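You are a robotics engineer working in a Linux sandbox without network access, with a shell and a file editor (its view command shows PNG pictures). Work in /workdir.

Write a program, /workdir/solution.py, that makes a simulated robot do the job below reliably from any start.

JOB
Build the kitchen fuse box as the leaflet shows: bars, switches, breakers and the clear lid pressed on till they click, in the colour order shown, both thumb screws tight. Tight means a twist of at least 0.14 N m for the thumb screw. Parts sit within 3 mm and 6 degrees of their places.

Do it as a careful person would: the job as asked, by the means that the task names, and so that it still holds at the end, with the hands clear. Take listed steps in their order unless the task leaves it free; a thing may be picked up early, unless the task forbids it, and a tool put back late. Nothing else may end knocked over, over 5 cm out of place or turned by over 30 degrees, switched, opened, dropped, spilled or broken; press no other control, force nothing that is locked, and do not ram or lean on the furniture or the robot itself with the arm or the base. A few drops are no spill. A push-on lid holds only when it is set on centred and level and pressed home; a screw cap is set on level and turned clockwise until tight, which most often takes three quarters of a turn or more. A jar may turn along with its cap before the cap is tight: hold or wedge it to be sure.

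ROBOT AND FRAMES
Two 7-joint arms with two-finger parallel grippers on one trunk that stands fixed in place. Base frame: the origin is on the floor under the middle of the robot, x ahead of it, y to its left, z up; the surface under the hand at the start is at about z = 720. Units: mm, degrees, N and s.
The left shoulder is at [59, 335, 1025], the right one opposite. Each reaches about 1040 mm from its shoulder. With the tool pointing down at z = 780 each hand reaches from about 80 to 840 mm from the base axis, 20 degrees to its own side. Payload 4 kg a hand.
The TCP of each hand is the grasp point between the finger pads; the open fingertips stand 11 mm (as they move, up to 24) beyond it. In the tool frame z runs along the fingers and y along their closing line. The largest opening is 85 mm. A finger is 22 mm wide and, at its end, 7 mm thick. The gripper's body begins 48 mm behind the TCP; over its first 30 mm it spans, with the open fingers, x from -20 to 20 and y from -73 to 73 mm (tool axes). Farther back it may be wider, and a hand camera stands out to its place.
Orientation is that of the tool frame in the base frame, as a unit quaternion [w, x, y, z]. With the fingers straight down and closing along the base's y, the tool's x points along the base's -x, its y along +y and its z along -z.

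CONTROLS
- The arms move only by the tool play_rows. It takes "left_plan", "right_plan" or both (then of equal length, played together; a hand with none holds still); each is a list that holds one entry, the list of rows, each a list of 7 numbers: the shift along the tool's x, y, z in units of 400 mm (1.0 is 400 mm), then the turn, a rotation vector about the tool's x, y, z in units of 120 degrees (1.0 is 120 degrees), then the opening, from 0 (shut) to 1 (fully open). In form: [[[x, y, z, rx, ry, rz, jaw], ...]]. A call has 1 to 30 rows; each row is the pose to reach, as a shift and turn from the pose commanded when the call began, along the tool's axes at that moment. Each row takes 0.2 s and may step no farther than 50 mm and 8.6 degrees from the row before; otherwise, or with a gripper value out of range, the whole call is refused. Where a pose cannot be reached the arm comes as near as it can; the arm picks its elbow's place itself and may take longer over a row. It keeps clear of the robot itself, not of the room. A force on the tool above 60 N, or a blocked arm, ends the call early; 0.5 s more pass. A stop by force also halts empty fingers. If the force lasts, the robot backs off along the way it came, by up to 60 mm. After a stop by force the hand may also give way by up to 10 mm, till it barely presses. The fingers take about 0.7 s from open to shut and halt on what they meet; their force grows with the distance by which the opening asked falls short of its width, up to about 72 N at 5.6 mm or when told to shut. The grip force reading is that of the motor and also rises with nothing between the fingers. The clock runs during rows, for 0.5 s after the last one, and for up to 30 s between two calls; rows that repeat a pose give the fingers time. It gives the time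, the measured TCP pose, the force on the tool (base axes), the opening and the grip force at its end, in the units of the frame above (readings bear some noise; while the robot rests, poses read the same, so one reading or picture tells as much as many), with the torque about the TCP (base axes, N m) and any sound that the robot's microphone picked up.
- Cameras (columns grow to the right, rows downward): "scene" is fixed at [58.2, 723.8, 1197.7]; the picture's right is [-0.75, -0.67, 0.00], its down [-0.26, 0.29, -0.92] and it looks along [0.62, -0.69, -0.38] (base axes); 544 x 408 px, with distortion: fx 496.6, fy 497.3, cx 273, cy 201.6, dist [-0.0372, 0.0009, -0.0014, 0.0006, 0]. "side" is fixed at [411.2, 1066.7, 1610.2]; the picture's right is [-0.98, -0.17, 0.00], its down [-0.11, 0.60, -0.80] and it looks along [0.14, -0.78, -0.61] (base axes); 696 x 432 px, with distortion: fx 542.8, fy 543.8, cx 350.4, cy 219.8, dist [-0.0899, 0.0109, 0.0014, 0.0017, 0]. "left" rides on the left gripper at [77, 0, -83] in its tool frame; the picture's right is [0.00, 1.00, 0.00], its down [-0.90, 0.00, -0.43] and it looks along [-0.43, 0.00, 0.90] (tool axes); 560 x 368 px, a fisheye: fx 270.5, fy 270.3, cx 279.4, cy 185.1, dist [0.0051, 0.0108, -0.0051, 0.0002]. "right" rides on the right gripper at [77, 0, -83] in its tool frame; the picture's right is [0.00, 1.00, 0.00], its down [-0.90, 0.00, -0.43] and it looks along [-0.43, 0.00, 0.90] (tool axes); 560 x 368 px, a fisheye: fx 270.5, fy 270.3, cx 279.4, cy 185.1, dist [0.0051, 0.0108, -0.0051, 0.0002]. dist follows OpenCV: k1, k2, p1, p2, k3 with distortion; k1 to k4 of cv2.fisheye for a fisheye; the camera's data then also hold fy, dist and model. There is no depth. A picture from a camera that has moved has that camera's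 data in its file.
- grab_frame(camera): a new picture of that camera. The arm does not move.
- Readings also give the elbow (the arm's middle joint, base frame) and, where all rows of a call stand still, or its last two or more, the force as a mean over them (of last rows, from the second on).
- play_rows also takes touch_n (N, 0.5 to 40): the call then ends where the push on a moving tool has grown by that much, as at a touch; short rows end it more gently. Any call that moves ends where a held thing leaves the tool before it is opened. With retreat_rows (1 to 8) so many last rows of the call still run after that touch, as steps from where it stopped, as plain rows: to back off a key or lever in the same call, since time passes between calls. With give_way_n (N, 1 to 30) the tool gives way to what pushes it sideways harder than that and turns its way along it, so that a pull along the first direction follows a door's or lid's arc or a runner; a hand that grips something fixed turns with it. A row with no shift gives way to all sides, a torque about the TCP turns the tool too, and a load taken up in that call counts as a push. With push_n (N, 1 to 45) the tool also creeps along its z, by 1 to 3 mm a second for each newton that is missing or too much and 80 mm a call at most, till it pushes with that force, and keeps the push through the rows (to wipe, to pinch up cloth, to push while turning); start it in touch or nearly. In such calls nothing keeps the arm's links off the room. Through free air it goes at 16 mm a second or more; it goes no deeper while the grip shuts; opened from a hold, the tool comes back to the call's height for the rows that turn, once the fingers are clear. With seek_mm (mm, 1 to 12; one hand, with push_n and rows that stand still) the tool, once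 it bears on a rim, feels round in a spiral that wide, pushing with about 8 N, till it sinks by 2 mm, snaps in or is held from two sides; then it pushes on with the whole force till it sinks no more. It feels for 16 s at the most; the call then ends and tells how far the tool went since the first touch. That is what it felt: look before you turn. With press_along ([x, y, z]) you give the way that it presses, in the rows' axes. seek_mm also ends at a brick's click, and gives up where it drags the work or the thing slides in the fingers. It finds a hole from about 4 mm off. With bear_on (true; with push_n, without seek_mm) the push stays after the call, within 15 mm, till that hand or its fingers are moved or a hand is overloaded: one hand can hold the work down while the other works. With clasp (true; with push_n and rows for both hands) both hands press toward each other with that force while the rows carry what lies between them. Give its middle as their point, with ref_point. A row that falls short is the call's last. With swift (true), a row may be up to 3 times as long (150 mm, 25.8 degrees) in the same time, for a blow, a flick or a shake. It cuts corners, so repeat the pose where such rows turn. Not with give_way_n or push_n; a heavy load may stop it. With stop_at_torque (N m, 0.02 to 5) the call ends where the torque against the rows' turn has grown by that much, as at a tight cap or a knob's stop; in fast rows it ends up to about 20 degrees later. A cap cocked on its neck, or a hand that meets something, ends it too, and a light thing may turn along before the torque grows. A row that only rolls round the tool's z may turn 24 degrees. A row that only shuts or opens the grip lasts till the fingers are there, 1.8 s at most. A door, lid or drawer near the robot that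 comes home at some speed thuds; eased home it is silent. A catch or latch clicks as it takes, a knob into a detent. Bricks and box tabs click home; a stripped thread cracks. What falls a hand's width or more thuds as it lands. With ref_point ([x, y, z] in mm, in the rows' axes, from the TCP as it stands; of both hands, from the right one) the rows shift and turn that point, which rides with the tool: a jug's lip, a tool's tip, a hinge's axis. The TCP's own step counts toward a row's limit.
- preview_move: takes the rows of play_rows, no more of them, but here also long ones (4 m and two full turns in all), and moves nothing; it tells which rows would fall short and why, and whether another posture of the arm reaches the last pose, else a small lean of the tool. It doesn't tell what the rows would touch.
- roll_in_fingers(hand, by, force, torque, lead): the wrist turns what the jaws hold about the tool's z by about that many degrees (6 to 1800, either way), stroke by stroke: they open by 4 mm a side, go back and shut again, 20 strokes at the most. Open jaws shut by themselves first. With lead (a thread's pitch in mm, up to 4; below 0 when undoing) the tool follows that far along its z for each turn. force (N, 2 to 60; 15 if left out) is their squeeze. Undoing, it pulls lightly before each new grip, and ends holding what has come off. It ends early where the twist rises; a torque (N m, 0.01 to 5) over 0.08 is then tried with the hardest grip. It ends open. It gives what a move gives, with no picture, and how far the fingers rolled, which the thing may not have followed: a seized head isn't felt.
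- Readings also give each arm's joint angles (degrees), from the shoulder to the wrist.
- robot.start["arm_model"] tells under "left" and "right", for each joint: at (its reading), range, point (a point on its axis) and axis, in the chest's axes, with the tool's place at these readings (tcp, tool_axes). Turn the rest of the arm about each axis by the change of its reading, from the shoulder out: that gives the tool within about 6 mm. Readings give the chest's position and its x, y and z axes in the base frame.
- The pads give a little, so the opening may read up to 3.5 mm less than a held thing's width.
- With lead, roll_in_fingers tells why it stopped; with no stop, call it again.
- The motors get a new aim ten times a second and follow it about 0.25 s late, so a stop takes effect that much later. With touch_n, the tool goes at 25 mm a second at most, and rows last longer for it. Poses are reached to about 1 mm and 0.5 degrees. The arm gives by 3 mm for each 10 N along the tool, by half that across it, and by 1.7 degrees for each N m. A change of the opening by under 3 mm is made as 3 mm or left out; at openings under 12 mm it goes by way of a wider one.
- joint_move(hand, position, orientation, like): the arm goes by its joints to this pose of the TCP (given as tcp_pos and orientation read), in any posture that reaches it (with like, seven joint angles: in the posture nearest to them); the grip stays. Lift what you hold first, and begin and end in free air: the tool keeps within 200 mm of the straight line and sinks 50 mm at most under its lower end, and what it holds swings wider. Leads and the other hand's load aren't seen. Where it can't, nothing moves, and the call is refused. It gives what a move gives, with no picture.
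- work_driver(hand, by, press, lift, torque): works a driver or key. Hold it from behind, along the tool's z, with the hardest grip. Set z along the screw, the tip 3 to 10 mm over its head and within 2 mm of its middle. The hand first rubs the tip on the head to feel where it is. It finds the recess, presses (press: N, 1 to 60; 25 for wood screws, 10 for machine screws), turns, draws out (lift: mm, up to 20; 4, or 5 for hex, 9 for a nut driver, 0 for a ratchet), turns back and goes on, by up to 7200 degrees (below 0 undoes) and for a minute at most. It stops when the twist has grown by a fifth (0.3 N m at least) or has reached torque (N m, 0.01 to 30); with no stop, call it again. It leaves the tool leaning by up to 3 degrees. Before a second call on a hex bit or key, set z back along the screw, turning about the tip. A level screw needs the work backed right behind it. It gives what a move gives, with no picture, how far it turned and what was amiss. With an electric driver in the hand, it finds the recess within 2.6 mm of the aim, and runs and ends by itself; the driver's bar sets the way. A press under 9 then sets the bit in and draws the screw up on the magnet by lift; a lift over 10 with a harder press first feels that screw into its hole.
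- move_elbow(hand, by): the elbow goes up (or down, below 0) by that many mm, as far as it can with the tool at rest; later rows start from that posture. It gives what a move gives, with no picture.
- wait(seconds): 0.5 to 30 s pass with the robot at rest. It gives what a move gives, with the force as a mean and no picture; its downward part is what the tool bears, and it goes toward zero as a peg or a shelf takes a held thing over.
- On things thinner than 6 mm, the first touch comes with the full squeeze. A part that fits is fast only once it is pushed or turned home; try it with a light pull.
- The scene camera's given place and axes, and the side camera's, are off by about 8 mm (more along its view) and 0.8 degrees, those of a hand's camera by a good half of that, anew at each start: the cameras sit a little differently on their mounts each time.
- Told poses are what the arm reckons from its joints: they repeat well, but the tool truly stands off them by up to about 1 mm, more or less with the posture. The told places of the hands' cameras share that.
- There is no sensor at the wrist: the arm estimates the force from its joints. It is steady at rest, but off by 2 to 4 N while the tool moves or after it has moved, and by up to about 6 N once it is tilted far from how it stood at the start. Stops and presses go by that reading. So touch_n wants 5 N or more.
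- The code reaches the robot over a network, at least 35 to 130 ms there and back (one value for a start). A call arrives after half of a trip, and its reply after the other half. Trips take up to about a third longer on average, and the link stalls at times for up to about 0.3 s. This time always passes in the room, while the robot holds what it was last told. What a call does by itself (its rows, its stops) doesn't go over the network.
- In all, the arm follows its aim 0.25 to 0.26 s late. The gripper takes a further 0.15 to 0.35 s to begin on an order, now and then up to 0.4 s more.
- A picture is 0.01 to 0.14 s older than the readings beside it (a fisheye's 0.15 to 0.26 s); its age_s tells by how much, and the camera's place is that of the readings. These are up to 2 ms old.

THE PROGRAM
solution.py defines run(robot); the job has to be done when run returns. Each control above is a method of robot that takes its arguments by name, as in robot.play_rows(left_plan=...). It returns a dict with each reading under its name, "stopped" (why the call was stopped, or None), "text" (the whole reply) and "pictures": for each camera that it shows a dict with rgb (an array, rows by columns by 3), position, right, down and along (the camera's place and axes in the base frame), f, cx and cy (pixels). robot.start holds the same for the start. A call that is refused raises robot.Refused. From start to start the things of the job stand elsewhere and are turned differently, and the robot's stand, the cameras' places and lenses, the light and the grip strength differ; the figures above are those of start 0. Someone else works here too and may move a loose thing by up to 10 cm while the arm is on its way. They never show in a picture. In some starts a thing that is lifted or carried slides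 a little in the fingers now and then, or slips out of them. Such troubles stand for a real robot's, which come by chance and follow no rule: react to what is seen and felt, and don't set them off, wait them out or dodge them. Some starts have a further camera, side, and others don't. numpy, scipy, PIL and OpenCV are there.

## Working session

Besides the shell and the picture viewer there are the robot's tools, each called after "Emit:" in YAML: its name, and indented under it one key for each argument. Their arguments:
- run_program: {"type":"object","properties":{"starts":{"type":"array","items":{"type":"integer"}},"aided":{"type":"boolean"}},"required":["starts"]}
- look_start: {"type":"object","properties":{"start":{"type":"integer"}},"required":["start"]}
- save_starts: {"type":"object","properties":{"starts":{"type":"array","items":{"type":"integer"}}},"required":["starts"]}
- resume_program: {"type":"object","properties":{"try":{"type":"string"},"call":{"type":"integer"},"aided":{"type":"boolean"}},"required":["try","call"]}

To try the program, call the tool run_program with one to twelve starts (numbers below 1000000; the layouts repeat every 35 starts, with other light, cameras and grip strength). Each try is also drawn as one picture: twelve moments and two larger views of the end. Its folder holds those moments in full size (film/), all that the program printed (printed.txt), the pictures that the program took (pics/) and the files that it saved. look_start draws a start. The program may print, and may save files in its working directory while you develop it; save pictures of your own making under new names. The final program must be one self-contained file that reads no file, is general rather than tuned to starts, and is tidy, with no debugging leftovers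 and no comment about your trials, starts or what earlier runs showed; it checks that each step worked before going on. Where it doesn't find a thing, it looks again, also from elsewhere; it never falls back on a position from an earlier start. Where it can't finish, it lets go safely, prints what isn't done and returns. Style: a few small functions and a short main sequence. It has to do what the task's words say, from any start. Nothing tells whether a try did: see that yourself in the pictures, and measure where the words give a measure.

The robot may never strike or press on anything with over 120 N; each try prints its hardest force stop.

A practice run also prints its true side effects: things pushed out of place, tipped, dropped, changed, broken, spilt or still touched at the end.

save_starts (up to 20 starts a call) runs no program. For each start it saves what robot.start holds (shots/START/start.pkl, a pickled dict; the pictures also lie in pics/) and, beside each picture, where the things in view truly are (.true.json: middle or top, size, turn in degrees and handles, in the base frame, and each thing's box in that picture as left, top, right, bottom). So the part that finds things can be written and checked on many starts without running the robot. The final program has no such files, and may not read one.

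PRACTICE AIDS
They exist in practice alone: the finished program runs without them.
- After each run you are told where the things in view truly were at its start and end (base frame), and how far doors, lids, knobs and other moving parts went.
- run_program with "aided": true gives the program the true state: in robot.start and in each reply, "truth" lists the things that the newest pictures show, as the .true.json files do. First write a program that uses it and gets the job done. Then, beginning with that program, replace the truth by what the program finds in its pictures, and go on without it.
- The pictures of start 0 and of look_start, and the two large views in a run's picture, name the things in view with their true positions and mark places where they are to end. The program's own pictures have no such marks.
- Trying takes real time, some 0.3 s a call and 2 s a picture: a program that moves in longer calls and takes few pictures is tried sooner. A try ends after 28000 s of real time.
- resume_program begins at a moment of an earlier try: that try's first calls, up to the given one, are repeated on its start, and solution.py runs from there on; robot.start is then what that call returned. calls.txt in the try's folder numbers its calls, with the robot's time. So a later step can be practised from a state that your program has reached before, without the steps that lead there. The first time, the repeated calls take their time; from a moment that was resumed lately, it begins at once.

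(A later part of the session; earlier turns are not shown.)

Emit:
run_program:
  starts: [73,74,81,88,90,91,93,97,98,100,102,103]
  aided: true

```text
start 73: the program ran to its end; ended at 433 s after 219 calls; force stops 0; side effects: none; picture: runs/023_start73/film.png
truly, at the start (base frame, mm): cable grommet middle [493.0, 65.0, 725.0], turned 45.0 degrees; cable grommet middle [540.0, -4.0, 746.0], turned -90.0 degrees; cable grommet middle [540.0, -68.0, 746.0], turned -90.0 degrees; busbar middle [592.0, -20.0, 743.0], turned -90.0 degrees; fuse box cover middle [707.0, 243.0, 749.0], turned -90.0 degrees; blue neutral bar middle [541.0, -257.0, 739.0], turned 27.0 degrees; green earth bar middle [539.0, -345.0, 739.0], turned -2.0 degrees; main switch middle [755.0, -225.0, 770.0], turned -90.0 degrees; earth leakage switch middle [642.0, -361.0, 750.0], turned -74.0 degrees; purple breaker middle [755.0, -415.0, 770.0], turned -90.0 degrees; blue breaker middle [653.0, -215.0, 770.0], turned -90.0 degrees; black breaker middle [755.0, -325.0, 770.0], turned -90.0 degrees; black breaker middle [653.0, -285.0, 770.0], turned -90.0 degrees; orange breaker middle [653.0, -415.0, 770.0], turned -90.0 degrees; green breaker middle [755.0, -280.0, 770.0], turned -90.0 degrees; blank module middle [506.0, -423.0, 737.0], turned -180.0 degrees
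truly, at the end (base frame, mm): cable grommet middle [493.0, 65.0, 725.0], turned 45.0 degrees; cable grommet middle [540.0, -4.0, 746.0], turned -90.0 degrees; cable grommet middle [540.0, -68.0, 746.0], turned -90.0 degrees; busbar middle [592.0, -20.0, 743.0], turned -90.0 degrees; fuse box cover middle [708.0, -39.0, 789.0], turned -90.0 degrees; blue neutral bar middle [541.0, -257.0, 739.0], turned 27.0 degrees; green earth bar middle [539.0, -345.0, 739.0], turned -2.0 degrees; main switch middle [755.0, -225.0, 770.0], turned -90.0 degrees; earth leakage switch middle [642.0, -361.0, 750.0], turned -75.0 degrees; purple breaker middle [755.0, -415.0, 770.0], turned -90.0 degrees; blue breaker middle [653.0, -215.0, 770.0], turned -90.0 degrees; black breaker middle [755.0, -325.0, 770.0], turned -90.0 degrees; black breaker middle [653.0, -285.0, 770.0], turned -90.0 degrees; orange breaker middle [653.0, -415.0, 770.0], turned -90.0 degrees; green breaker middle [755.0, -280.0, 770.0], turned -90.0 degrees; blank module middle [506.0, -423.0, 737.0], turned -180.0 degrees
Not done: grommet, grommet, grommet, blue bar, green bar, busbar, main switch, earth leakage switch, purple breaker, blue breaker, black breaker, black breaker, orange breaker, green breaker, blank module, thumb screw, thumb screw, clear lid
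calls 219 pics 43 t 432.7 real 683 cpu 109

start 74: the program ran to its end; ended at 379 s after 196 calls; force stops 0; side effects: none; picture: runs/023_start74/film.png
truly, at the start (base frame, mm): cable grommet middle [556.0, 142.0, 746.0], turned -33.0 degrees; cable grommet middle [540.0, 46.0, 746.0], turned -90.0 degrees; cable grommet middle [540.0, -18.0, 746.0], turned -90.0 degrees; busbar middle [592.0, 30.0, 743.0], turned -90.0 degrees; fuse box cover middle [707.0, 293.0, 749.0], turned -90.0 degrees; blue neutral bar middle [525.0, -169.0, 739.0], turned -118.0 degrees; green earth bar middle [532.0, -318.0, 739.0], turned -102.0 degrees; main switch middle [755.0, -175.0, 770.0], turned -90.0 degrees; earth leakage switch middle [523.0, -398.0, 750.0], turned -109.0 degrees; purple breaker middle [755.0, -365.0, 770.0], turned -90.0 degrees; blue breaker middle [653.0, -165.0, 770.0], turned -90.0 degrees; black breaker middle [755.0, -275.0, 770.0], turned -90.0 degrees; black breaker middle [653.0, -235.0, 770.0], turned -90.0 degrees; orange breaker middle [653.0, -365.0, 770.0], turned -90.0 degrees; green breaker middle [755.0, -230.0, 770.0], turned -90.0 degrees; blank module middle [755.0, -320.0, 765.0], turned -90.0 degrees
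truly, at the end (base frame, mm): cable grommet middle [556.0, 142.0, 746.0], turned -33.0 degrees; cable grommet middle [540.0, 46.0, 746.0], turned -90.0 degrees; cable grommet middle [540.0, -18.0, 746.0], turned -90.0 degrees; busbar middle [592.0, 30.0, 743.0], turned -90.0 degrees; fuse box cover middle [731.0, 319.0, 748.0], turned -90.0 degrees; blue neutral bar middle [525.0, -169.0, 739.0], turned -118.0 degrees; green earth bar middle [532.0, -318.0, 739.0], turned -102.0 degrees; main switch middle [755.0, -175.0, 770.0], turned -90.0 degrees; earth leakage switch middle [523.0, -398.0, 750.0], turned -109.0 degrees; purple breaker middle [755.0, -365.0, 770.0], turned -90.0 degrees; blue breaker middle [653.0, -165.0, 770.0], turned -90.0 degrees; black breaker middle [755.0, -275.0, 770.0], turned -90.0 degrees; black breaker middle [653.0, -235.0, 770.0], turned -90.0 degrees; orange breaker middle [653.0, -365.0, 770.0], turned -90.0 degrees; green breaker middle [755.0, -230.0, 770.0], turned -90.0 degrees; blank module middle [755.0, -320.0, 765.0], turned -90.0 degrees
n np.sqrt(57.5 ** 2 - (opening / 2 - 5.7) ** 2) - 33
Traceback (most recent call last):
  File "solution.py", line 1828, in run
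    try: _run(R)
         ~~~~^^^
  File "solution.py", line 1724, in run
    if not fit_part(robot, bench, part):
           ~~~~~~~~^^^^^^^^^^^^^^^^^^^^
  File "solution.py", line 1824, in fit_part
    while left>0 and not p.fitted: left-=1 if attempt(robot,advance,b,p) else 4
                                              ~~~~~~~^^^^^^^^^^^^^^^^^^^
  File "solution.py", line 1705, in attempt
    step(*arguments)
    ~~~~^^^^^^^^^^^^
  File "solution.py", line 1763, in g
    c=before(*a,**k) if before else None; r=f(*a,**k)
                                            ~^^^^^^^^
  File "solution.py", line 1695, in advance
    mover, hop = next_hop(bench, part)
                 ~~~~~~~~^^^^^^^^^^^^^
  File "solution.py", line 1763, in g
    c=before(*a,**k) if before else None; r=f(*a,**k)
                                            ~^^^^^^^^
  File "solution.py", line 1673, in next_hop
    if hop := hop_aside(bench.room(part, margins=TIGHT), part, part.middle):
              ~~~~~~~~~^^^^^^^^^^^^^^^^^^^^^^^^^^^^^^^^^^^^^^^^^^^^^^^^^^^^
  File "solution.py", line 1126, in hop_aside
    grips = part.grips if room.reaches(part) else list(room.pinches(part))
                                                  ~~~~^^^^^^^^^^^^^^^^^^^^
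  File "solution.py", line 1064, in pinches
    totals = self.costs(part.pose @ tools[own], width, 10).min(0) + costs[own]
             ~~~~~~~~~~^^^^^^^^^^^^^^^^^^^^^^^^^^^^^^^^^^^
  File "solution.py", line 1034, in costs
    for points, (least, ample) in zip(hand_points(width), self.margins):
                                      ~~~~~~~~~~~^^^^^^^
  File "solution.py", line 969, in hand_points
    return np.r_[skin(pads, 5.6, 2), skin(blocks[2:4], 8, 2)], np.array(kept)
                 ~~~~^^^^^^^^^^^^^^
  File "solution.py", line 951, in skin
    grid = np.array(list(itertools.product(*(np.linspace(-1, 1, int(2 * half / step) + 2) for half in block.half))))
                         ~~~~~~~~~~~~~~~~~^^^^^^^^^^^^^^^^^^^^^^^^^^^^^^^^^^^^^^^^^^^^^^^^^^^^^^^^^^^^^^^^^^^^^^^^
  File "solution.py", line 951, in <genexpr>
    grid = np.array(list(itertools.product(*(np.linspace(-1, 1, int(2 * half / step) + 2) for half in block.half))))
                                                                ~~~^^^^^^^^^^^^^^^^^
ValueError: cannot convert float NaN to integer

calls 196 pics 41 t 378.5 real 627 cpu 89

start 81: the program ran to its end; ended at 343 s after 176 calls; force stops 0; side effects: none; picture: runs/023_start81/film.png
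truly, at the start (base frame, mm): cable grommet middle [540.0, 110.0, 746.0], turned -90.0 degrees; cable grommet middle [566.0, -172.0, 746.0], turned 5.0 degrees; cable grommet middle [540.0, -18.0, 746.0], turned -90.0 degrees; busbar middle [592.0, 30.0, 743.0], turned -90.0 degrees; fuse box cover middle [707.0, 293.0, 749.0], turned -90.0 degrees; blue neutral bar middle [530.0, -201.0, 739.0], turned 90.0 degrees; green earth bar middle [535.0, -281.0, 739.0], turned 100.0 degrees; main switch middle [755.0, -175.0, 770.0], turned -90.0 degrees; earth leakage switch middle [639.0, -296.0, 750.0], turned 43.0 degrees; purple breaker middle [755.0, -365.0, 770.0], turned -90.0 degrees; blue breaker middle [653.0, -165.0, 770.0], turned -90.0 degrees; black breaker middle [755.0, -275.0, 770.0], turned -90.0 degrees; black breaker middle [653.0, -235.0, 770.0], turned -90.0 degrees; orange breaker middle [653.0, -365.0, 770.0], turned -90.0 degrees; green breaker middle [755.0, -230.0, 770.0], turned -90.0 degrees; blank module middle [755.0, -320.0, 765.0], turned -90.0 degrees
truly, at the end (base frame, mm): cable grommet middle [540.0, 110.0, 746.0], turned -90.0 degrees; cable grommet middle [566.0, -172.0, 746.0], turned 5.0 degrees; cable grommet middle [540.0, -18.0, 746.0], turned -90.0 degrees; busbar middle [592.0, 30.0, 743.0], turned -90.0 degrees; fuse box cover middle [707.0, 11.0, 789.0], turned -90.0 degrees; blue neutral bar middle [530.0, -201.0, 739.0], turned 90.0 degrees; green earth bar middle [535.0, -281.0, 739.0], turned 100.0 degrees; main switch middle [755.0, -175.0, 770.0], turned -90.0 degrees; earth leakage switch middle [639.0, -296.0, 750.0], turned 42.0 degrees; purple breaker middle [755.0, -365.0, 770.0], turned -90.0 degrees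; blue breaker middle [653.0, -165.0, 770.0], turned -90.0 degrees; black breaker middle [755.0, -275.0, 770.0], turned -90.0 degrees; black breaker middle [653.0, -235.0, 770.0], turned -90.0 degrees; orange breaker middle [653.0, -365.0, 770.0], turned -90.0 degrees; green breaker middle [755.0, -230.0, 770.0], turned -90.0 degrees; blank module middle [755.0, -320.0, 765.0], turned -90.0 degrees
Not done: grommet, grommet, grommet, blue bar, green bar, busbar, main switch, earth leakage switch, purple breaker, blue breaker, black breaker, black breaker, orange breaker, green breaker, blank module, thumb screw, thumb screw, clear lid
calls 176 pics 31 t 342.7 real 597 cpu 92

start 88: the program ran to its end; ended at 358 s after 180 calls; force stops 0; side effects: none; picture: runs/023_start88/film.png
truly, at the start (base frame, mm): cable grommet middle [506.0, 182.0, 725.0], turned 85.0 degrees; cable grommet middle [540.0, -4.0, 746.0], turned -90.0 degrees; cable grommet middle [540.0, -68.0, 746.0], turned -90.0 degrees; busbar middle [592.0, -20.0, 743.0], turned -90.0 degrees; fuse box cover middle [707.0, 243.0, 749.0], turned -90.0 degrees; blue neutral bar middle [570.0, -294.0, 739.0], turned 62.0 degrees; green earth bar middle [681.0, -470.0, 727.0], turned -2.0 degrees; main switch middle [755.0, -225.0, 770.0], turned -90.0 degrees; earth leakage switch middle [653.0, -350.0, 770.0], turned -90.0 degrees; purple breaker middle [755.0, -415.0, 770.0], turned -90.0 degrees; blue breaker middle [653.0, -215.0, 770.0], turned -90.0 degrees; black breaker middle [755.0, -325.0, 770.0], turned -90.0 degrees; black breaker middle [653.0, -285.0, 770.0], turned -90.0 degrees; orange breaker middle [653.0, -415.0, 770.0], turned -90.0 degrees; green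 breaker middle [755.0, -280.0, 770.0], turned -90.0 degrees; blank module middle [529.0, -434.0, 741.0], turned -159.0 degrees
truly, at the end (base frame, mm): cable grommet middle [506.0, 182.0, 725.0], turned 85.0 degrees; cable grommet middle [540.0, -4.0, 746.0], turned -90.0 degrees; cable grommet middle [540.0, -68.0, 746.0], turned -90.0 degrees; busbar middle [592.0, -20.0, 743.0], turned -90.0 degrees; fuse box cover middle [708.0, -39.0, 789.0], turned -90.0 degrees; blue neutral bar middle [570.0, -294.0, 739.0], turned 62.0 degrees; green earth bar middle [681.0, -470.0, 727.0], turned -2.0 degrees; main switch middle [755.0, -225.0, 770.0], turned -90.0 degrees; earth leakage switch middle [653.0, -350.0, 770.0], turned -90.0 degrees; purple breaker middle [755.0, -415.0, 770.0], turned -90.0 degrees; blue breaker middle [653.0, -215.0, 770.0], turned -90.0 degrees; black breaker middle [755.0, -325.0, 770.0], turned -90.0 degrees; black breaker middle [653.0, -285.0, 770.0], turned -90.0 degrees; orange breaker middle [653.0, -415.0, 770.0], turned -90.0 degrees; green breaker middle [755.0, -280.0, 770.0], turned -90.0 degrees; blank module middle [529.0, -434.0, 741.0], turned -159.0 degrees
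Not done: grommet, grommet, grommet, blue bar, green bar, busbar, main switch, earth leakage switch, purple breaker, blue breaker, black breaker, black breaker, orange breaker, green breaker, blank module, thumb screw, thumb screw, clear lid
calls 180 pics 34 t 358.0 real 644 cpu 107

start 90: the program ran to its end; ended at 326 s after 174 calls; force stops 0; side effects: none; picture: runs/023_start90/film.png
truly, at the start (base frame, mm): cable grommet middle [503.0, 146.0, 725.0], turned -103.0 degrees; cable grommet middle [540.0, 46.0, 746.0], turned -90.0 degrees; cable grommet middle [525.0, -57.0, 746.0], turned 110.0 degrees; busbar middle [592.0, 30.0, 743.0], turned -90.0 degrees; fuse box cover middle [707.0, 293.0, 749.0], turned -90.0 degrees; blue neutral bar middle [547.0, -192.0, 739.0], turned 107.0 degrees; green earth bar middle [523.0, -373.0, 739.0], turned -130.0 degrees; main switch middle [755.0, -175.0, 770.0], turned -90.0 degrees; earth leakage switch middle [541.0, -293.0, 750.0], turned -164.0 degrees; purple breaker middle [755.0, -365.0, 770.0], turned -90.0 degrees; blue breaker middle [653.0, -165.0, 770.0], turned -90.0 degrees; black breaker middle [755.0, -275.0, 770.0], turned -90.0 degrees; black breaker middle [653.0, -235.0, 770.0], turned -90.0 degrees; orange breaker middle [653.0, -365.0, 770.0], turned -90.0 degrees; green breaker middle [755.0, -230.0, 770.0], turned -90.0 degrees; blank module middle [707.0, -322.0, 741.0], turned 72.0 degrees
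truly, at the end (base frame, mm): cable grommet middle [503.0, 146.0, 725.0], turned -103.0 degrees; cable grommet middle [540.0, 46.0, 746.0], turned -90.0 degrees; cable grommet middle [525.0, -57.0, 746.0], turned 110.0 degrees; busbar middle [592.0, 30.0, 743.0], turned -90.0 degrees; fuse box cover middle [707.0, 10.0, 789.0], turned -90.0 degrees; blue neutral bar middle [547.0, -192.0, 739.0], turned 107.0 degrees; green earth bar middle [523.0, -373.0, 739.0], turned -131.0 degrees; main switch middle [755.0, -175.0, 770.0], turned -90.0 degrees; earth leakage switch middle [541.0, -293.0, 750.0], turned -164.0 degrees; purple breaker middle [755.0, -365.0, 770.0], turned -90.0 degrees; blue breaker middle [653.0, -165.0, 770.0], turned -90.0 degrees; black breaker middle [755.0, -275.0, 770.0], turned -90.0 degrees; black breaker middle [653.0, -235.0, 770.0], turned -90.0 degrees; orange breaker middle [653.0, -365.0, 770.0], turned -90.0 degrees; green breaker middle [755.0, -230.0, 770.0], turned -90.0 degrees; blank module middle [707.0, -322.0, 741.0], turned 72.0 degrees
Not done: grommet, grommet, grommet, blue bar, green bar, busbar, main switch, earth leakage switch, purple breaker, blue breaker, black breaker, black breaker, orange breaker, green breaker, blank module, thumb screw, thumb screw, clear lid
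calls 174 pics 34 t 326.1 real 574 cpu 72

start 91: the program ran to its end; ended at 339 s after 178 calls; force stops 0; side effects: none; picture: runs/023_start91/film.png
truly, at the start (base frame, mm): cable grommet middle [498.0, -13.0, 725.0], turned 94.0 degrees; cable grommet middle [503.0, 285.0, 725.0], turned -72.0 degrees; cable grommet middle [556.0, 153.0, 746.0], turned -92.0 degrees; busbar middle [592.0, 80.0, 743.0], turned -90.0 degrees; fuse box cover middle [707.0, 343.0, 749.0], turned -90.0 degrees; blue neutral bar middle [528.0, -188.0, 739.0], turned 177.0 degrees; green earth bar middle [547.0, -298.0, 739.0], turned 153.0 degrees; main switch middle [755.0, -125.0, 770.0], turned -90.0 degrees; earth leakage switch middle [653.0, -250.0, 770.0], turned -90.0 degrees; purple breaker middle [755.0, -315.0, 770.0], turned -90.0 degrees; blue breaker middle [653.0, -115.0, 770.0], turned -90.0 degrees; black breaker middle [755.0, -225.0, 770.0], turned -90.0 degrees; black breaker middle [653.0, -185.0, 770.0], turned -90.0 degrees; orange breaker middle [653.0, -315.0, 770.0], turned -90.0 degrees; green breaker middle [755.0, -180.0, 770.0], turned -90.0 degrees; blank module middle [755.0, -270.0, 765.0], turned -90.0 degrees
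truly, at the end (base frame, mm): cable grommet middle [498.0, -13.0, 725.0], turned 94.0 degrees; cable grommet middle [503.0, 285.0, 725.0], turned -72.0 degrees; cable grommet middle [556.0, 153.0, 746.0], turned -92.0 degrees; busbar middle [592.0, 80.0, 743.0], turned -90.0 degrees; fuse box cover middle [708.0, 61.0, 789.0], turned -90.0 degrees; blue neutral bar middle [528.0, -188.0, 739.0], turned 177.0 degrees; green earth bar middle [547.0, -298.0, 739.0], turned 153.0 degrees; main switch middle [755.0, -125.0, 770.0], turned -90.0 degrees; earth leakage switch middle [653.0, -250.0, 770.0], turned -90.0 degrees; purple breaker middle [755.0, -315.0, 770.0], turned -90.0 degrees; blue breaker middle [653.0, -115.0, 770.0], turned -90.0 degrees; black breaker middle [755.0, -225.0, 770.0], turned -90.0 degrees; black breaker middle [653.0, -185.0, 770.0], turned -90.0 degrees; orange breaker middle [653.0, -315.0, 770.0], turned -90.0 degrees; green breaker middle [755.0, -180.0, 770.0], turned -90.0 degrees; blank module middle [755.0, -270.0, 765.0], turned -90.0 degrees
Not done: grommet, grommet, grommet, blue bar, green bar, busbar, main switch, earth leakage switch, purple breaker, blue breaker, black breaker, black breaker, orange breaker, green breaker, blank module, thumb screw, thumb screw, clear lid
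calls 178 pics 34 t 339.2 real 563 cpu 69

start 93: the program ran to its end; ended at 328 s after 170 calls; force stops 0; side effects: none; picture: runs/023_start93/film.png
truly, at the start (base frame, mm): cable grommet middle [538.0, 59.0, 746.0], turned -104.0 degrees; cable grommet middle [540.0, -54.0, 746.0], turned -90.0 degrees; cable grommet middle [551.0, -278.0, 746.0], turned -38.0 degrees; busbar middle [592.0, -70.0, 743.0], turned -90.0 degrees; fuse box cover middle [707.0, 193.0, 749.0], turned -90.0 degrees; blue neutral bar middle [545.0, -360.0, 739.0], turned -14.0 degrees; green earth bar middle [548.0, -468.0, 739.0], turned 51.0 degrees; main switch middle [755.0, -275.0, 770.0], turned -90.0 degrees; earth leakage switch middle [653.0, -400.0, 770.0], turned -90.0 degrees; purple breaker middle [755.0, -465.0, 770.0], turned -90.0 degrees; blue breaker middle [653.0, -265.0, 770.0], turned -90.0 degrees; black breaker middle [755.0, -375.0, 770.0], turned -90.0 degrees; black breaker middle [653.0, -335.0, 770.0], turned -90.0 degrees; orange breaker middle [653.0, -465.0, 770.0], turned -90.0 degrees; green breaker middle [755.0, -330.0, 770.0], turned -90.0 degrees; blank module middle [820.0, -370.0, 754.0], turned -180.0 degrees
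truly, at the end (base frame, mm): cable grommet middle [538.0, 59.0, 746.0], turned -104.0 degrees; cable grommet middle [540.0, -54.0, 746.0], turned -90.0 degrees; cable grommet middle [551.0, -278.0, 746.0], turned -38.0 degrees; busbar middle [592.0, -70.0, 743.0], turned -90.0 degrees; fuse box cover middle [707.0, -91.0, 789.0], turned -90.0 degrees; blue neutral bar middle [545.0, -360.0, 739.0], turned -14.0 degrees; green earth bar middle [548.0, -468.0, 739.0], turned 51.0 degrees; main switch middle [755.0, -275.0, 770.0], turned -90.0 degrees; earth leakage switch middle [653.0, -400.0, 770.0], turned -90.0 degrees; purple breaker middle [755.0, -465.0, 770.0], turned -90.0 degrees; blue breaker middle [653.0, -265.0, 770.0], turned -90.0 degrees; black breaker middle [755.0, -375.0, 770.0], turned -90.0 degrees; black breaker middle [653.0, -335.0, 770.0], turned -90.0 degrees; orange breaker middle [653.0, -465.0, 770.0], turned -90.0 degrees; green breaker middle [755.0, -330.0, 770.0], turned -90.0 degrees; blank module middle [820.0, -370.0, 754.0], turned -180.0 degrees
Not done: grommet, grommet, grommet, blue bar, green bar, busbar, main switch, earth leakage switch, purple breaker, blue breaker, black breaker, black breaker, orange breaker, green breaker, blank module, thumb screw, thumb screw, clear lid
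calls 170 pics 31 t 328.4 real 548 cpu 67

start 97: the program ran to its end; ended at 452 s after 229 calls; force stops 0; side effects: none; picture: runs/023_start97/film.png
truly, at the start (base frame, mm): cable grommet middle [508.0, -17.0, 725.0], turned 90.0 degrees; cable grommet middle [550.0, 105.0, 746.0], turned -136.0 degrees; cable grommet middle [556.0, 46.0, 746.0], turned -86.0 degrees; busbar middle [592.0, -20.0, 743.0], turned -90.0 degrees; fuse box cover middle [707.0, 243.0, 749.0], turned -90.0 degrees; blue neutral bar middle [519.0, -247.0, 738.0], turned 158.0 degrees; green earth bar middle [557.0, -365.0, 746.0], turned -90.0 degrees; main switch middle [755.0, -225.0, 770.0], turned -90.0 degrees; earth leakage switch middle [653.0, -350.0, 770.0], turned -90.0 degrees; purple breaker middle [755.0, -415.0, 770.0], turned -90.0 degrees; blue breaker middle [653.0, -215.0, 770.0], turned -90.0 degrees; black breaker middle [755.0, -325.0, 770.0], turned -90.0 degrees; black breaker middle [653.0, -285.0, 770.0], turned -90.0 degrees; orange breaker middle [653.0, -415.0, 770.0], turned -90.0 degrees; green breaker middle [755.0, -280.0, 770.0], turned -90.0 degrees; blank module middle [833.0, -357.0, 736.0], turned -2.0 degrees
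truly, at the end (base frame, mm): cable grommet middle [508.0, -17.0, 725.0], turned 90.0 degrees; cable grommet middle [550.0, 105.0, 746.0], turned -136.0 degrees; cable grommet middle [556.0, 46.0, 746.0], turned -86.0 degrees; busbar middle [592.0, -20.0, 743.0], turned -90.0 degrees; fuse box cover middle [707.0, -41.0, 789.0], turned -90.0 degrees; blue neutral bar middle [519.0, -247.0, 738.0], turned 158.0 degrees; green earth bar middle [557.0, -365.0, 746.0], turned -90.0 degrees; main switch middle [755.0, -225.0, 770.0], turned -90.0 degrees; earth leakage switch middle [653.0, -350.0, 770.0], turned -90.0 degrees; purple breaker middle [755.0, -415.0, 770.0], turned -90.0 degrees; blue breaker middle [653.0, -215.0, 770.0], turned -90.0 degrees; black breaker middle [755.0, -325.0, 770.0], turned -90.0 degrees; black breaker middle [653.0, -285.0, 770.0], turned -90.0 degrees; orange breaker middle [653.0, -415.0, 770.0], turned -90.0 degrees; green breaker middle [755.0, -280.0, 770.0], turned -90.0 degrees; blank module middle [833.0, -357.0, 736.0], turned -2.0 degrees
Trouble: the thumb screw was not grasped as planned
Not done: grommet, grommet, grommet, blue bar, green bar, busbar, main switch, earth leakage switch, purple breaker, blue breaker, black breaker, black breaker, orange breaker, green breaker, blank module, thumb screw, thumb screw, clear lid
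calls 229 pics 44 t 451.8 real 664 cpu 84

start 98: the program ran to its end; ended at 268 s after 139 calls; force stops 0; side effects: none; picture: runs/023_start98/film.png
truly, at the start (base frame, mm): cable grommet middle [540.0, 110.0, 746.0], turned -90.0 degrees; cable grommet middle [576.0, 152.0, 746.0], turned 23.0 degrees; cable grommet middle [529.0, 15.0, 746.0], turned -10.0 degrees; busbar middle [592.0, 30.0, 743.0], turned -90.0 degrees; fuse box cover middle [741.0, 302.0, 749.0], turned -80.0 degrees; blue neutral bar middle [565.0, -253.0, 739.0], turned -125.0 degrees; green earth bar middle [564.0, -354.0, 739.0], turned -150.0 degrees; main switch middle [755.0, -175.0, 770.0], turned -90.0 degrees; earth leakage switch middle [653.0, -300.0, 770.0], turned -90.0 degrees; purple breaker middle [755.0, -365.0, 770.0], turned -90.0 degrees; blue breaker middle [653.0, -165.0, 770.0], turned -90.0 degrees; black breaker middle [755.0, -275.0, 770.0], turned -90.0 degrees; black breaker middle [653.0, -235.0, 770.0], turned -90.0 degrees; orange breaker middle [653.0, -365.0, 770.0], turned -90.0 degrees; green breaker middle [755.0, -230.0, 770.0], turned -90.0 degrees; blank module middle [755.0, -320.0, 765.0], turned -90.0 degrees
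truly, at the end (base frame, mm): cable grommet middle [540.0, 110.0, 746.0], turned -90.0 degrees; cable grommet middle [576.0, 152.0, 746.0], turned 23.0 degrees; cable grommet middle [529.0, 15.0, 746.0], turned -10.0 degrees; busbar middle [592.0, 30.0, 743.0], turned -90.0 degrees; fuse box cover middle [707.0, 10.0, 789.0], turned -90.0 degrees; blue neutral bar middle [565.0, -253.0, 739.0], turned -125.0 degrees; green earth bar middle [564.0, -354.0, 739.0], turned -150.0 degrees; main switch middle [755.0, -175.0, 770.0], turned -90.0 degrees; earth leakage switch middle [653.0, -300.0, 770.0], turned -90.0 degrees; purple breaker middle [755.0, -365.0, 770.0], turned -90.0 degrees; blue breaker middle [653.0, -165.0, 770.0], turned -90.0 degrees; black breaker middle [755.0, -275.0, 770.0], turned -90.0 degrees; black breaker middle [653.0, -235.0, 770.0], turned -90.0 degrees; orange breaker middle [653.0, -365.0, 770.0], turned -90.0 degrees; green breaker middle [755.0, -230.0, 770.0], turned -90.0 degrees; blank module middle [755.0, -320.0, 765.0], turned -90.0 degrees
Not done: grommet, grommet, grommet, blue bar, green bar, busbar, main switch, earth leakage switch, purple breaker, blue breaker, black breaker, black breaker, orange breaker, green breaker, blank module, thumb screw, thumb screw, clear lid
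calls 139 pics 26 t 268.1 real 474 cpu 60

start 100: the program ran to its end; ended at 336 s after 175 calls; force stops 0; side effects: none; picture: runs/023_start100/film.png
truly, at the start (base frame, mm): cable grommet middle [540.0, 110.0, 746.0], turned -90.0 degrees; cable grommet middle [594.0, 149.0, 746.0], turned -50.0 degrees; cable grommet middle [540.0, -18.0, 746.0], turned -90.0 degrees; busbar middle [592.0, 30.0, 743.0], turned -90.0 degrees; fuse box cover middle [707.0, 293.0, 749.0], turned -90.0 degrees; blue neutral bar middle [550.0, -240.0, 739.0], turned 101.0 degrees; green earth bar middle [665.0, -398.0, 739.0], turned 174.0 degrees; main switch middle [755.0, -175.0, 770.0], turned -90.0 degrees; earth leakage switch middle [653.0, -300.0, 770.0], turned -90.0 degrees; purple breaker middle [755.0, -365.0, 770.0], turned -90.0 degrees; blue breaker middle [653.0, -165.0, 770.0], turned -90.0 degrees; black breaker middle [755.0, -275.0, 770.0], turned -90.0 degrees; black breaker middle [653.0, -235.0, 770.0], turned -90.0 degrees; orange breaker middle [653.0, -365.0, 770.0], turned -90.0 degrees; green breaker middle [755.0, -230.0, 770.0], turned -90.0 degrees; blank module middle [755.0, -320.0, 765.0], turned -90.0 degrees
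truly, at the end (base frame, mm): cable grommet middle [540.0, 110.0, 746.0], turned -90.0 degrees; cable grommet middle [594.0, 149.0, 746.0], turned -50.0 degrees; cable grommet middle [540.0, -18.0, 746.0], turned -90.0 degrees; busbar middle [592.0, 30.0, 743.0], turned -90.0 degrees; fuse box cover middle [707.0, 10.0, 789.0], turned -90.0 degrees; blue neutral bar middle [550.0, -240.0, 739.0], turned 101.0 degrees; green earth bar middle [665.0, -398.0, 739.0], turned 174.0 degrees; main switch middle [755.0, -175.0, 770.0], turned -90.0 degrees; earth leakage switch middle [653.0, -300.0, 770.0], turned -90.0 degrees; purple breaker middle [755.0, -365.0, 770.0], turned -90.0 degrees; blue breaker middle [653.0, -165.0, 770.0], turned -90.0 degrees; black breaker middle [755.0, -275.0, 770.0], turned -90.0 degrees; black breaker middle [653.0, -235.0, 770.0], turned -90.0 degrees; orange breaker middle [653.0, -365.0, 770.0], turned -90.0 degrees; green breaker middle [755.0, -230.0, 770.0], turned -90.0 degrees; blank module middle [755.0, -320.0, 765.0], turned -90.0 degrees
Not done: grommet, grommet, grommet, blue bar, green bar, busbar, main switch, earth leakage switch, purple breaker, blue breaker, black breaker, black breaker, orange breaker, green breaker, blank module, thumb screw, thumb screw, clear lid
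calls 175 pics 34 t 335.9 real 603 cpu 84

start 102: the program ran to its end; ended at 347 s after 185 calls; force stops 0; side effects: none; picture: runs/023_start102/film.png
truly, at the start (base frame, mm): cable grommet middle [540.0, 110.0, 746.0], turned -90.0 degrees; cable grommet middle [540.0, 46.0, 746.0], turned -90.0 degrees; cable grommet middle [546.0, 160.0, 746.0], turned 49.0 degrees; busbar middle [592.0, 30.0, 743.0], turned -90.0 degrees; fuse box cover middle [707.0, 293.0, 749.0], turned -90.0 degrees; blue neutral bar middle [525.0, -140.0, 739.0], turned -85.0 degrees; green earth bar middle [531.0, -287.0, 739.0], turned -137.0 degrees; main switch middle [755.0, -175.0, 770.0], turned -90.0 degrees; earth leakage switch middle [653.0, -300.0, 770.0], turned -90.0 degrees; purple breaker middle [755.0, -365.0, 770.0], turned -90.0 degrees; blue breaker middle [653.0, -165.0, 770.0], turned -90.0 degrees; black breaker middle [755.0, -275.0, 770.0], turned -90.0 degrees; black breaker middle [653.0, -235.0, 770.0], turned -90.0 degrees; orange breaker middle [653.0, -365.0, 770.0], turned -90.0 degrees; green breaker middle [755.0, -230.0, 770.0], turned -90.0 degrees; blank module middle [820.0, -323.0, 738.0], turned 0.0 degrees
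truly, at the end (base frame, mm): cable grommet middle [540.0, 110.0, 746.0], turned -90.0 degrees; cable grommet middle [540.0, 46.0, 746.0], turned -90.0 degrees; cable grommet middle [546.0, 160.0, 746.0], turned 49.0 degrees; busbar middle [592.0, 30.0, 743.0], turned -90.0 degrees; fuse box cover middle [707.0, 10.0, 789.0], turned -90.0 degrees; blue neutral bar middle [525.0, -140.0, 739.0], turned -85.0 degrees; green earth bar middle [531.0, -287.0, 739.0], turned -137.0 degrees; main switch middle [755.0, -175.0, 770.0], turned -90.0 degrees; earth leakage switch middle [653.0, -300.0, 770.0], turned -90.0 degrees; purple breaker middle [755.0, -365.0, 770.0], turned -90.0 degrees; blue breaker middle [653.0, -165.0, 770.0], turned -90.0 degrees; black breaker middle [755.0, -275.0, 770.0], turned -90.0 degrees; black breaker middle [653.0, -235.0, 770.0], turned -90.0 degrees; orange breaker middle [653.0, -365.0, 770.0], turned -90.0 degrees; green breaker middle [755.0, -230.0, 770.0], turned -90.0 degrees; blank module middle [820.0, -323.0, 738.0], turned 0.0 degrees
Not done: grommet, grommet, grommet, blue bar, green bar, busbar, main switch, earth leakage switch, purple breaker, blue breaker, black breaker, black breaker, orange breaker, green breaker, blank module, thumb screw, thumb screw, clear lid
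calls 185 pics 34 t 347.3 real 611 cpu 77

start 103: the program ran to its end; ended at 329 s after 175 calls; force stops 0; side effects: none; picture: runs/023_start103/film.png
truly, at the start (base frame, mm): cable grommet middle [545.0, 143.0, 746.0], turned -24.0 degrees; cable grommet middle [540.0, 46.0, 746.0], turned -90.0 degrees; cable grommet middle [540.0, -18.0, 746.0], turned -90.0 degrees; busbar middle [592.0, 30.0, 743.0], turned -90.0 degrees; fuse box cover middle [707.0, 293.0, 749.0], turned -90.0 degrees; blue neutral bar middle [509.0, -152.0, 732.0], turned 92.0 degrees; green earth bar middle [510.0, -369.0, 732.0], turned -90.0 degrees; main switch middle [755.0, -175.0, 770.0], turned -90.0 degrees; earth leakage switch middle [558.0, -280.0, 750.0], turned -81.0 degrees; purple breaker middle [755.0, -365.0, 770.0], turned -90.0 degrees; blue breaker middle [653.0, -165.0, 770.0], turned -90.0 degrees; black breaker middle [755.0, -275.0, 770.0], turned -90.0 degrees; black breaker middle [653.0, -235.0, 770.0], turned -90.0 degrees; orange breaker middle [653.0, -365.0, 770.0], turned -90.0 degrees; green breaker middle [755.0, -230.0, 770.0], turned -90.0 degrees; blank module middle [835.0, -343.0, 736.0], turned 0.0 degrees
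truly, at the end (base frame, mm): cable grommet middle [545.0, 143.0, 746.0], turned -24.0 degrees; cable grommet middle [540.0, 46.0, 746.0], turned -90.0 degrees; cable grommet middle [540.0, -18.0, 746.0], turned -90.0 degrees; busbar middle [592.0, 30.0, 743.0], turned -90.0 degrees; fuse box cover middle [707.0, 10.0, 789.0], turned -90.0 degrees; blue neutral bar middle [509.0, -152.0, 732.0], turned 92.0 degrees; green earth bar middle [510.0, -369.0, 732.0], turned -90.0 degrees; main switch middle [755.0, -175.0, 770.0], turned -90.0 degrees; earth leakage switch middle [558.0, -280.0, 750.0], turned -81.0 degrees; purple breaker middle [755.0, -365.0, 770.0], turned -90.0 degrees; blue breaker middle [653.0, -165.0, 770.0], turned -90.0 degrees; black breaker middle [755.0, -275.0, 770.0], turned -90.0 degrees; black breaker middle [653.0, -235.0, 770.0], turned -90.0 degrees; orange breaker middle [653.0, -365.0, 770.0], turned -90.0 degrees; green breaker middle [755.0, -230.0, 770.0], turned -90.0 degrees; blank module middle [835.0, -343.0, 736.0], turned 0.0 degrees
Trouble: the thumb screw has slipped out of the fingers
Not done: grommet, grommet, grommet, blue bar, green bar, busbar, main switch, earth leakage switch, purple breaker, blue breaker, black breaker, black breaker, orange breaker, green breaker, blank module, thumb screw, thumb screw, clear lid
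calls 175 pics 30 t 328.6 real 570 cpu 68
```

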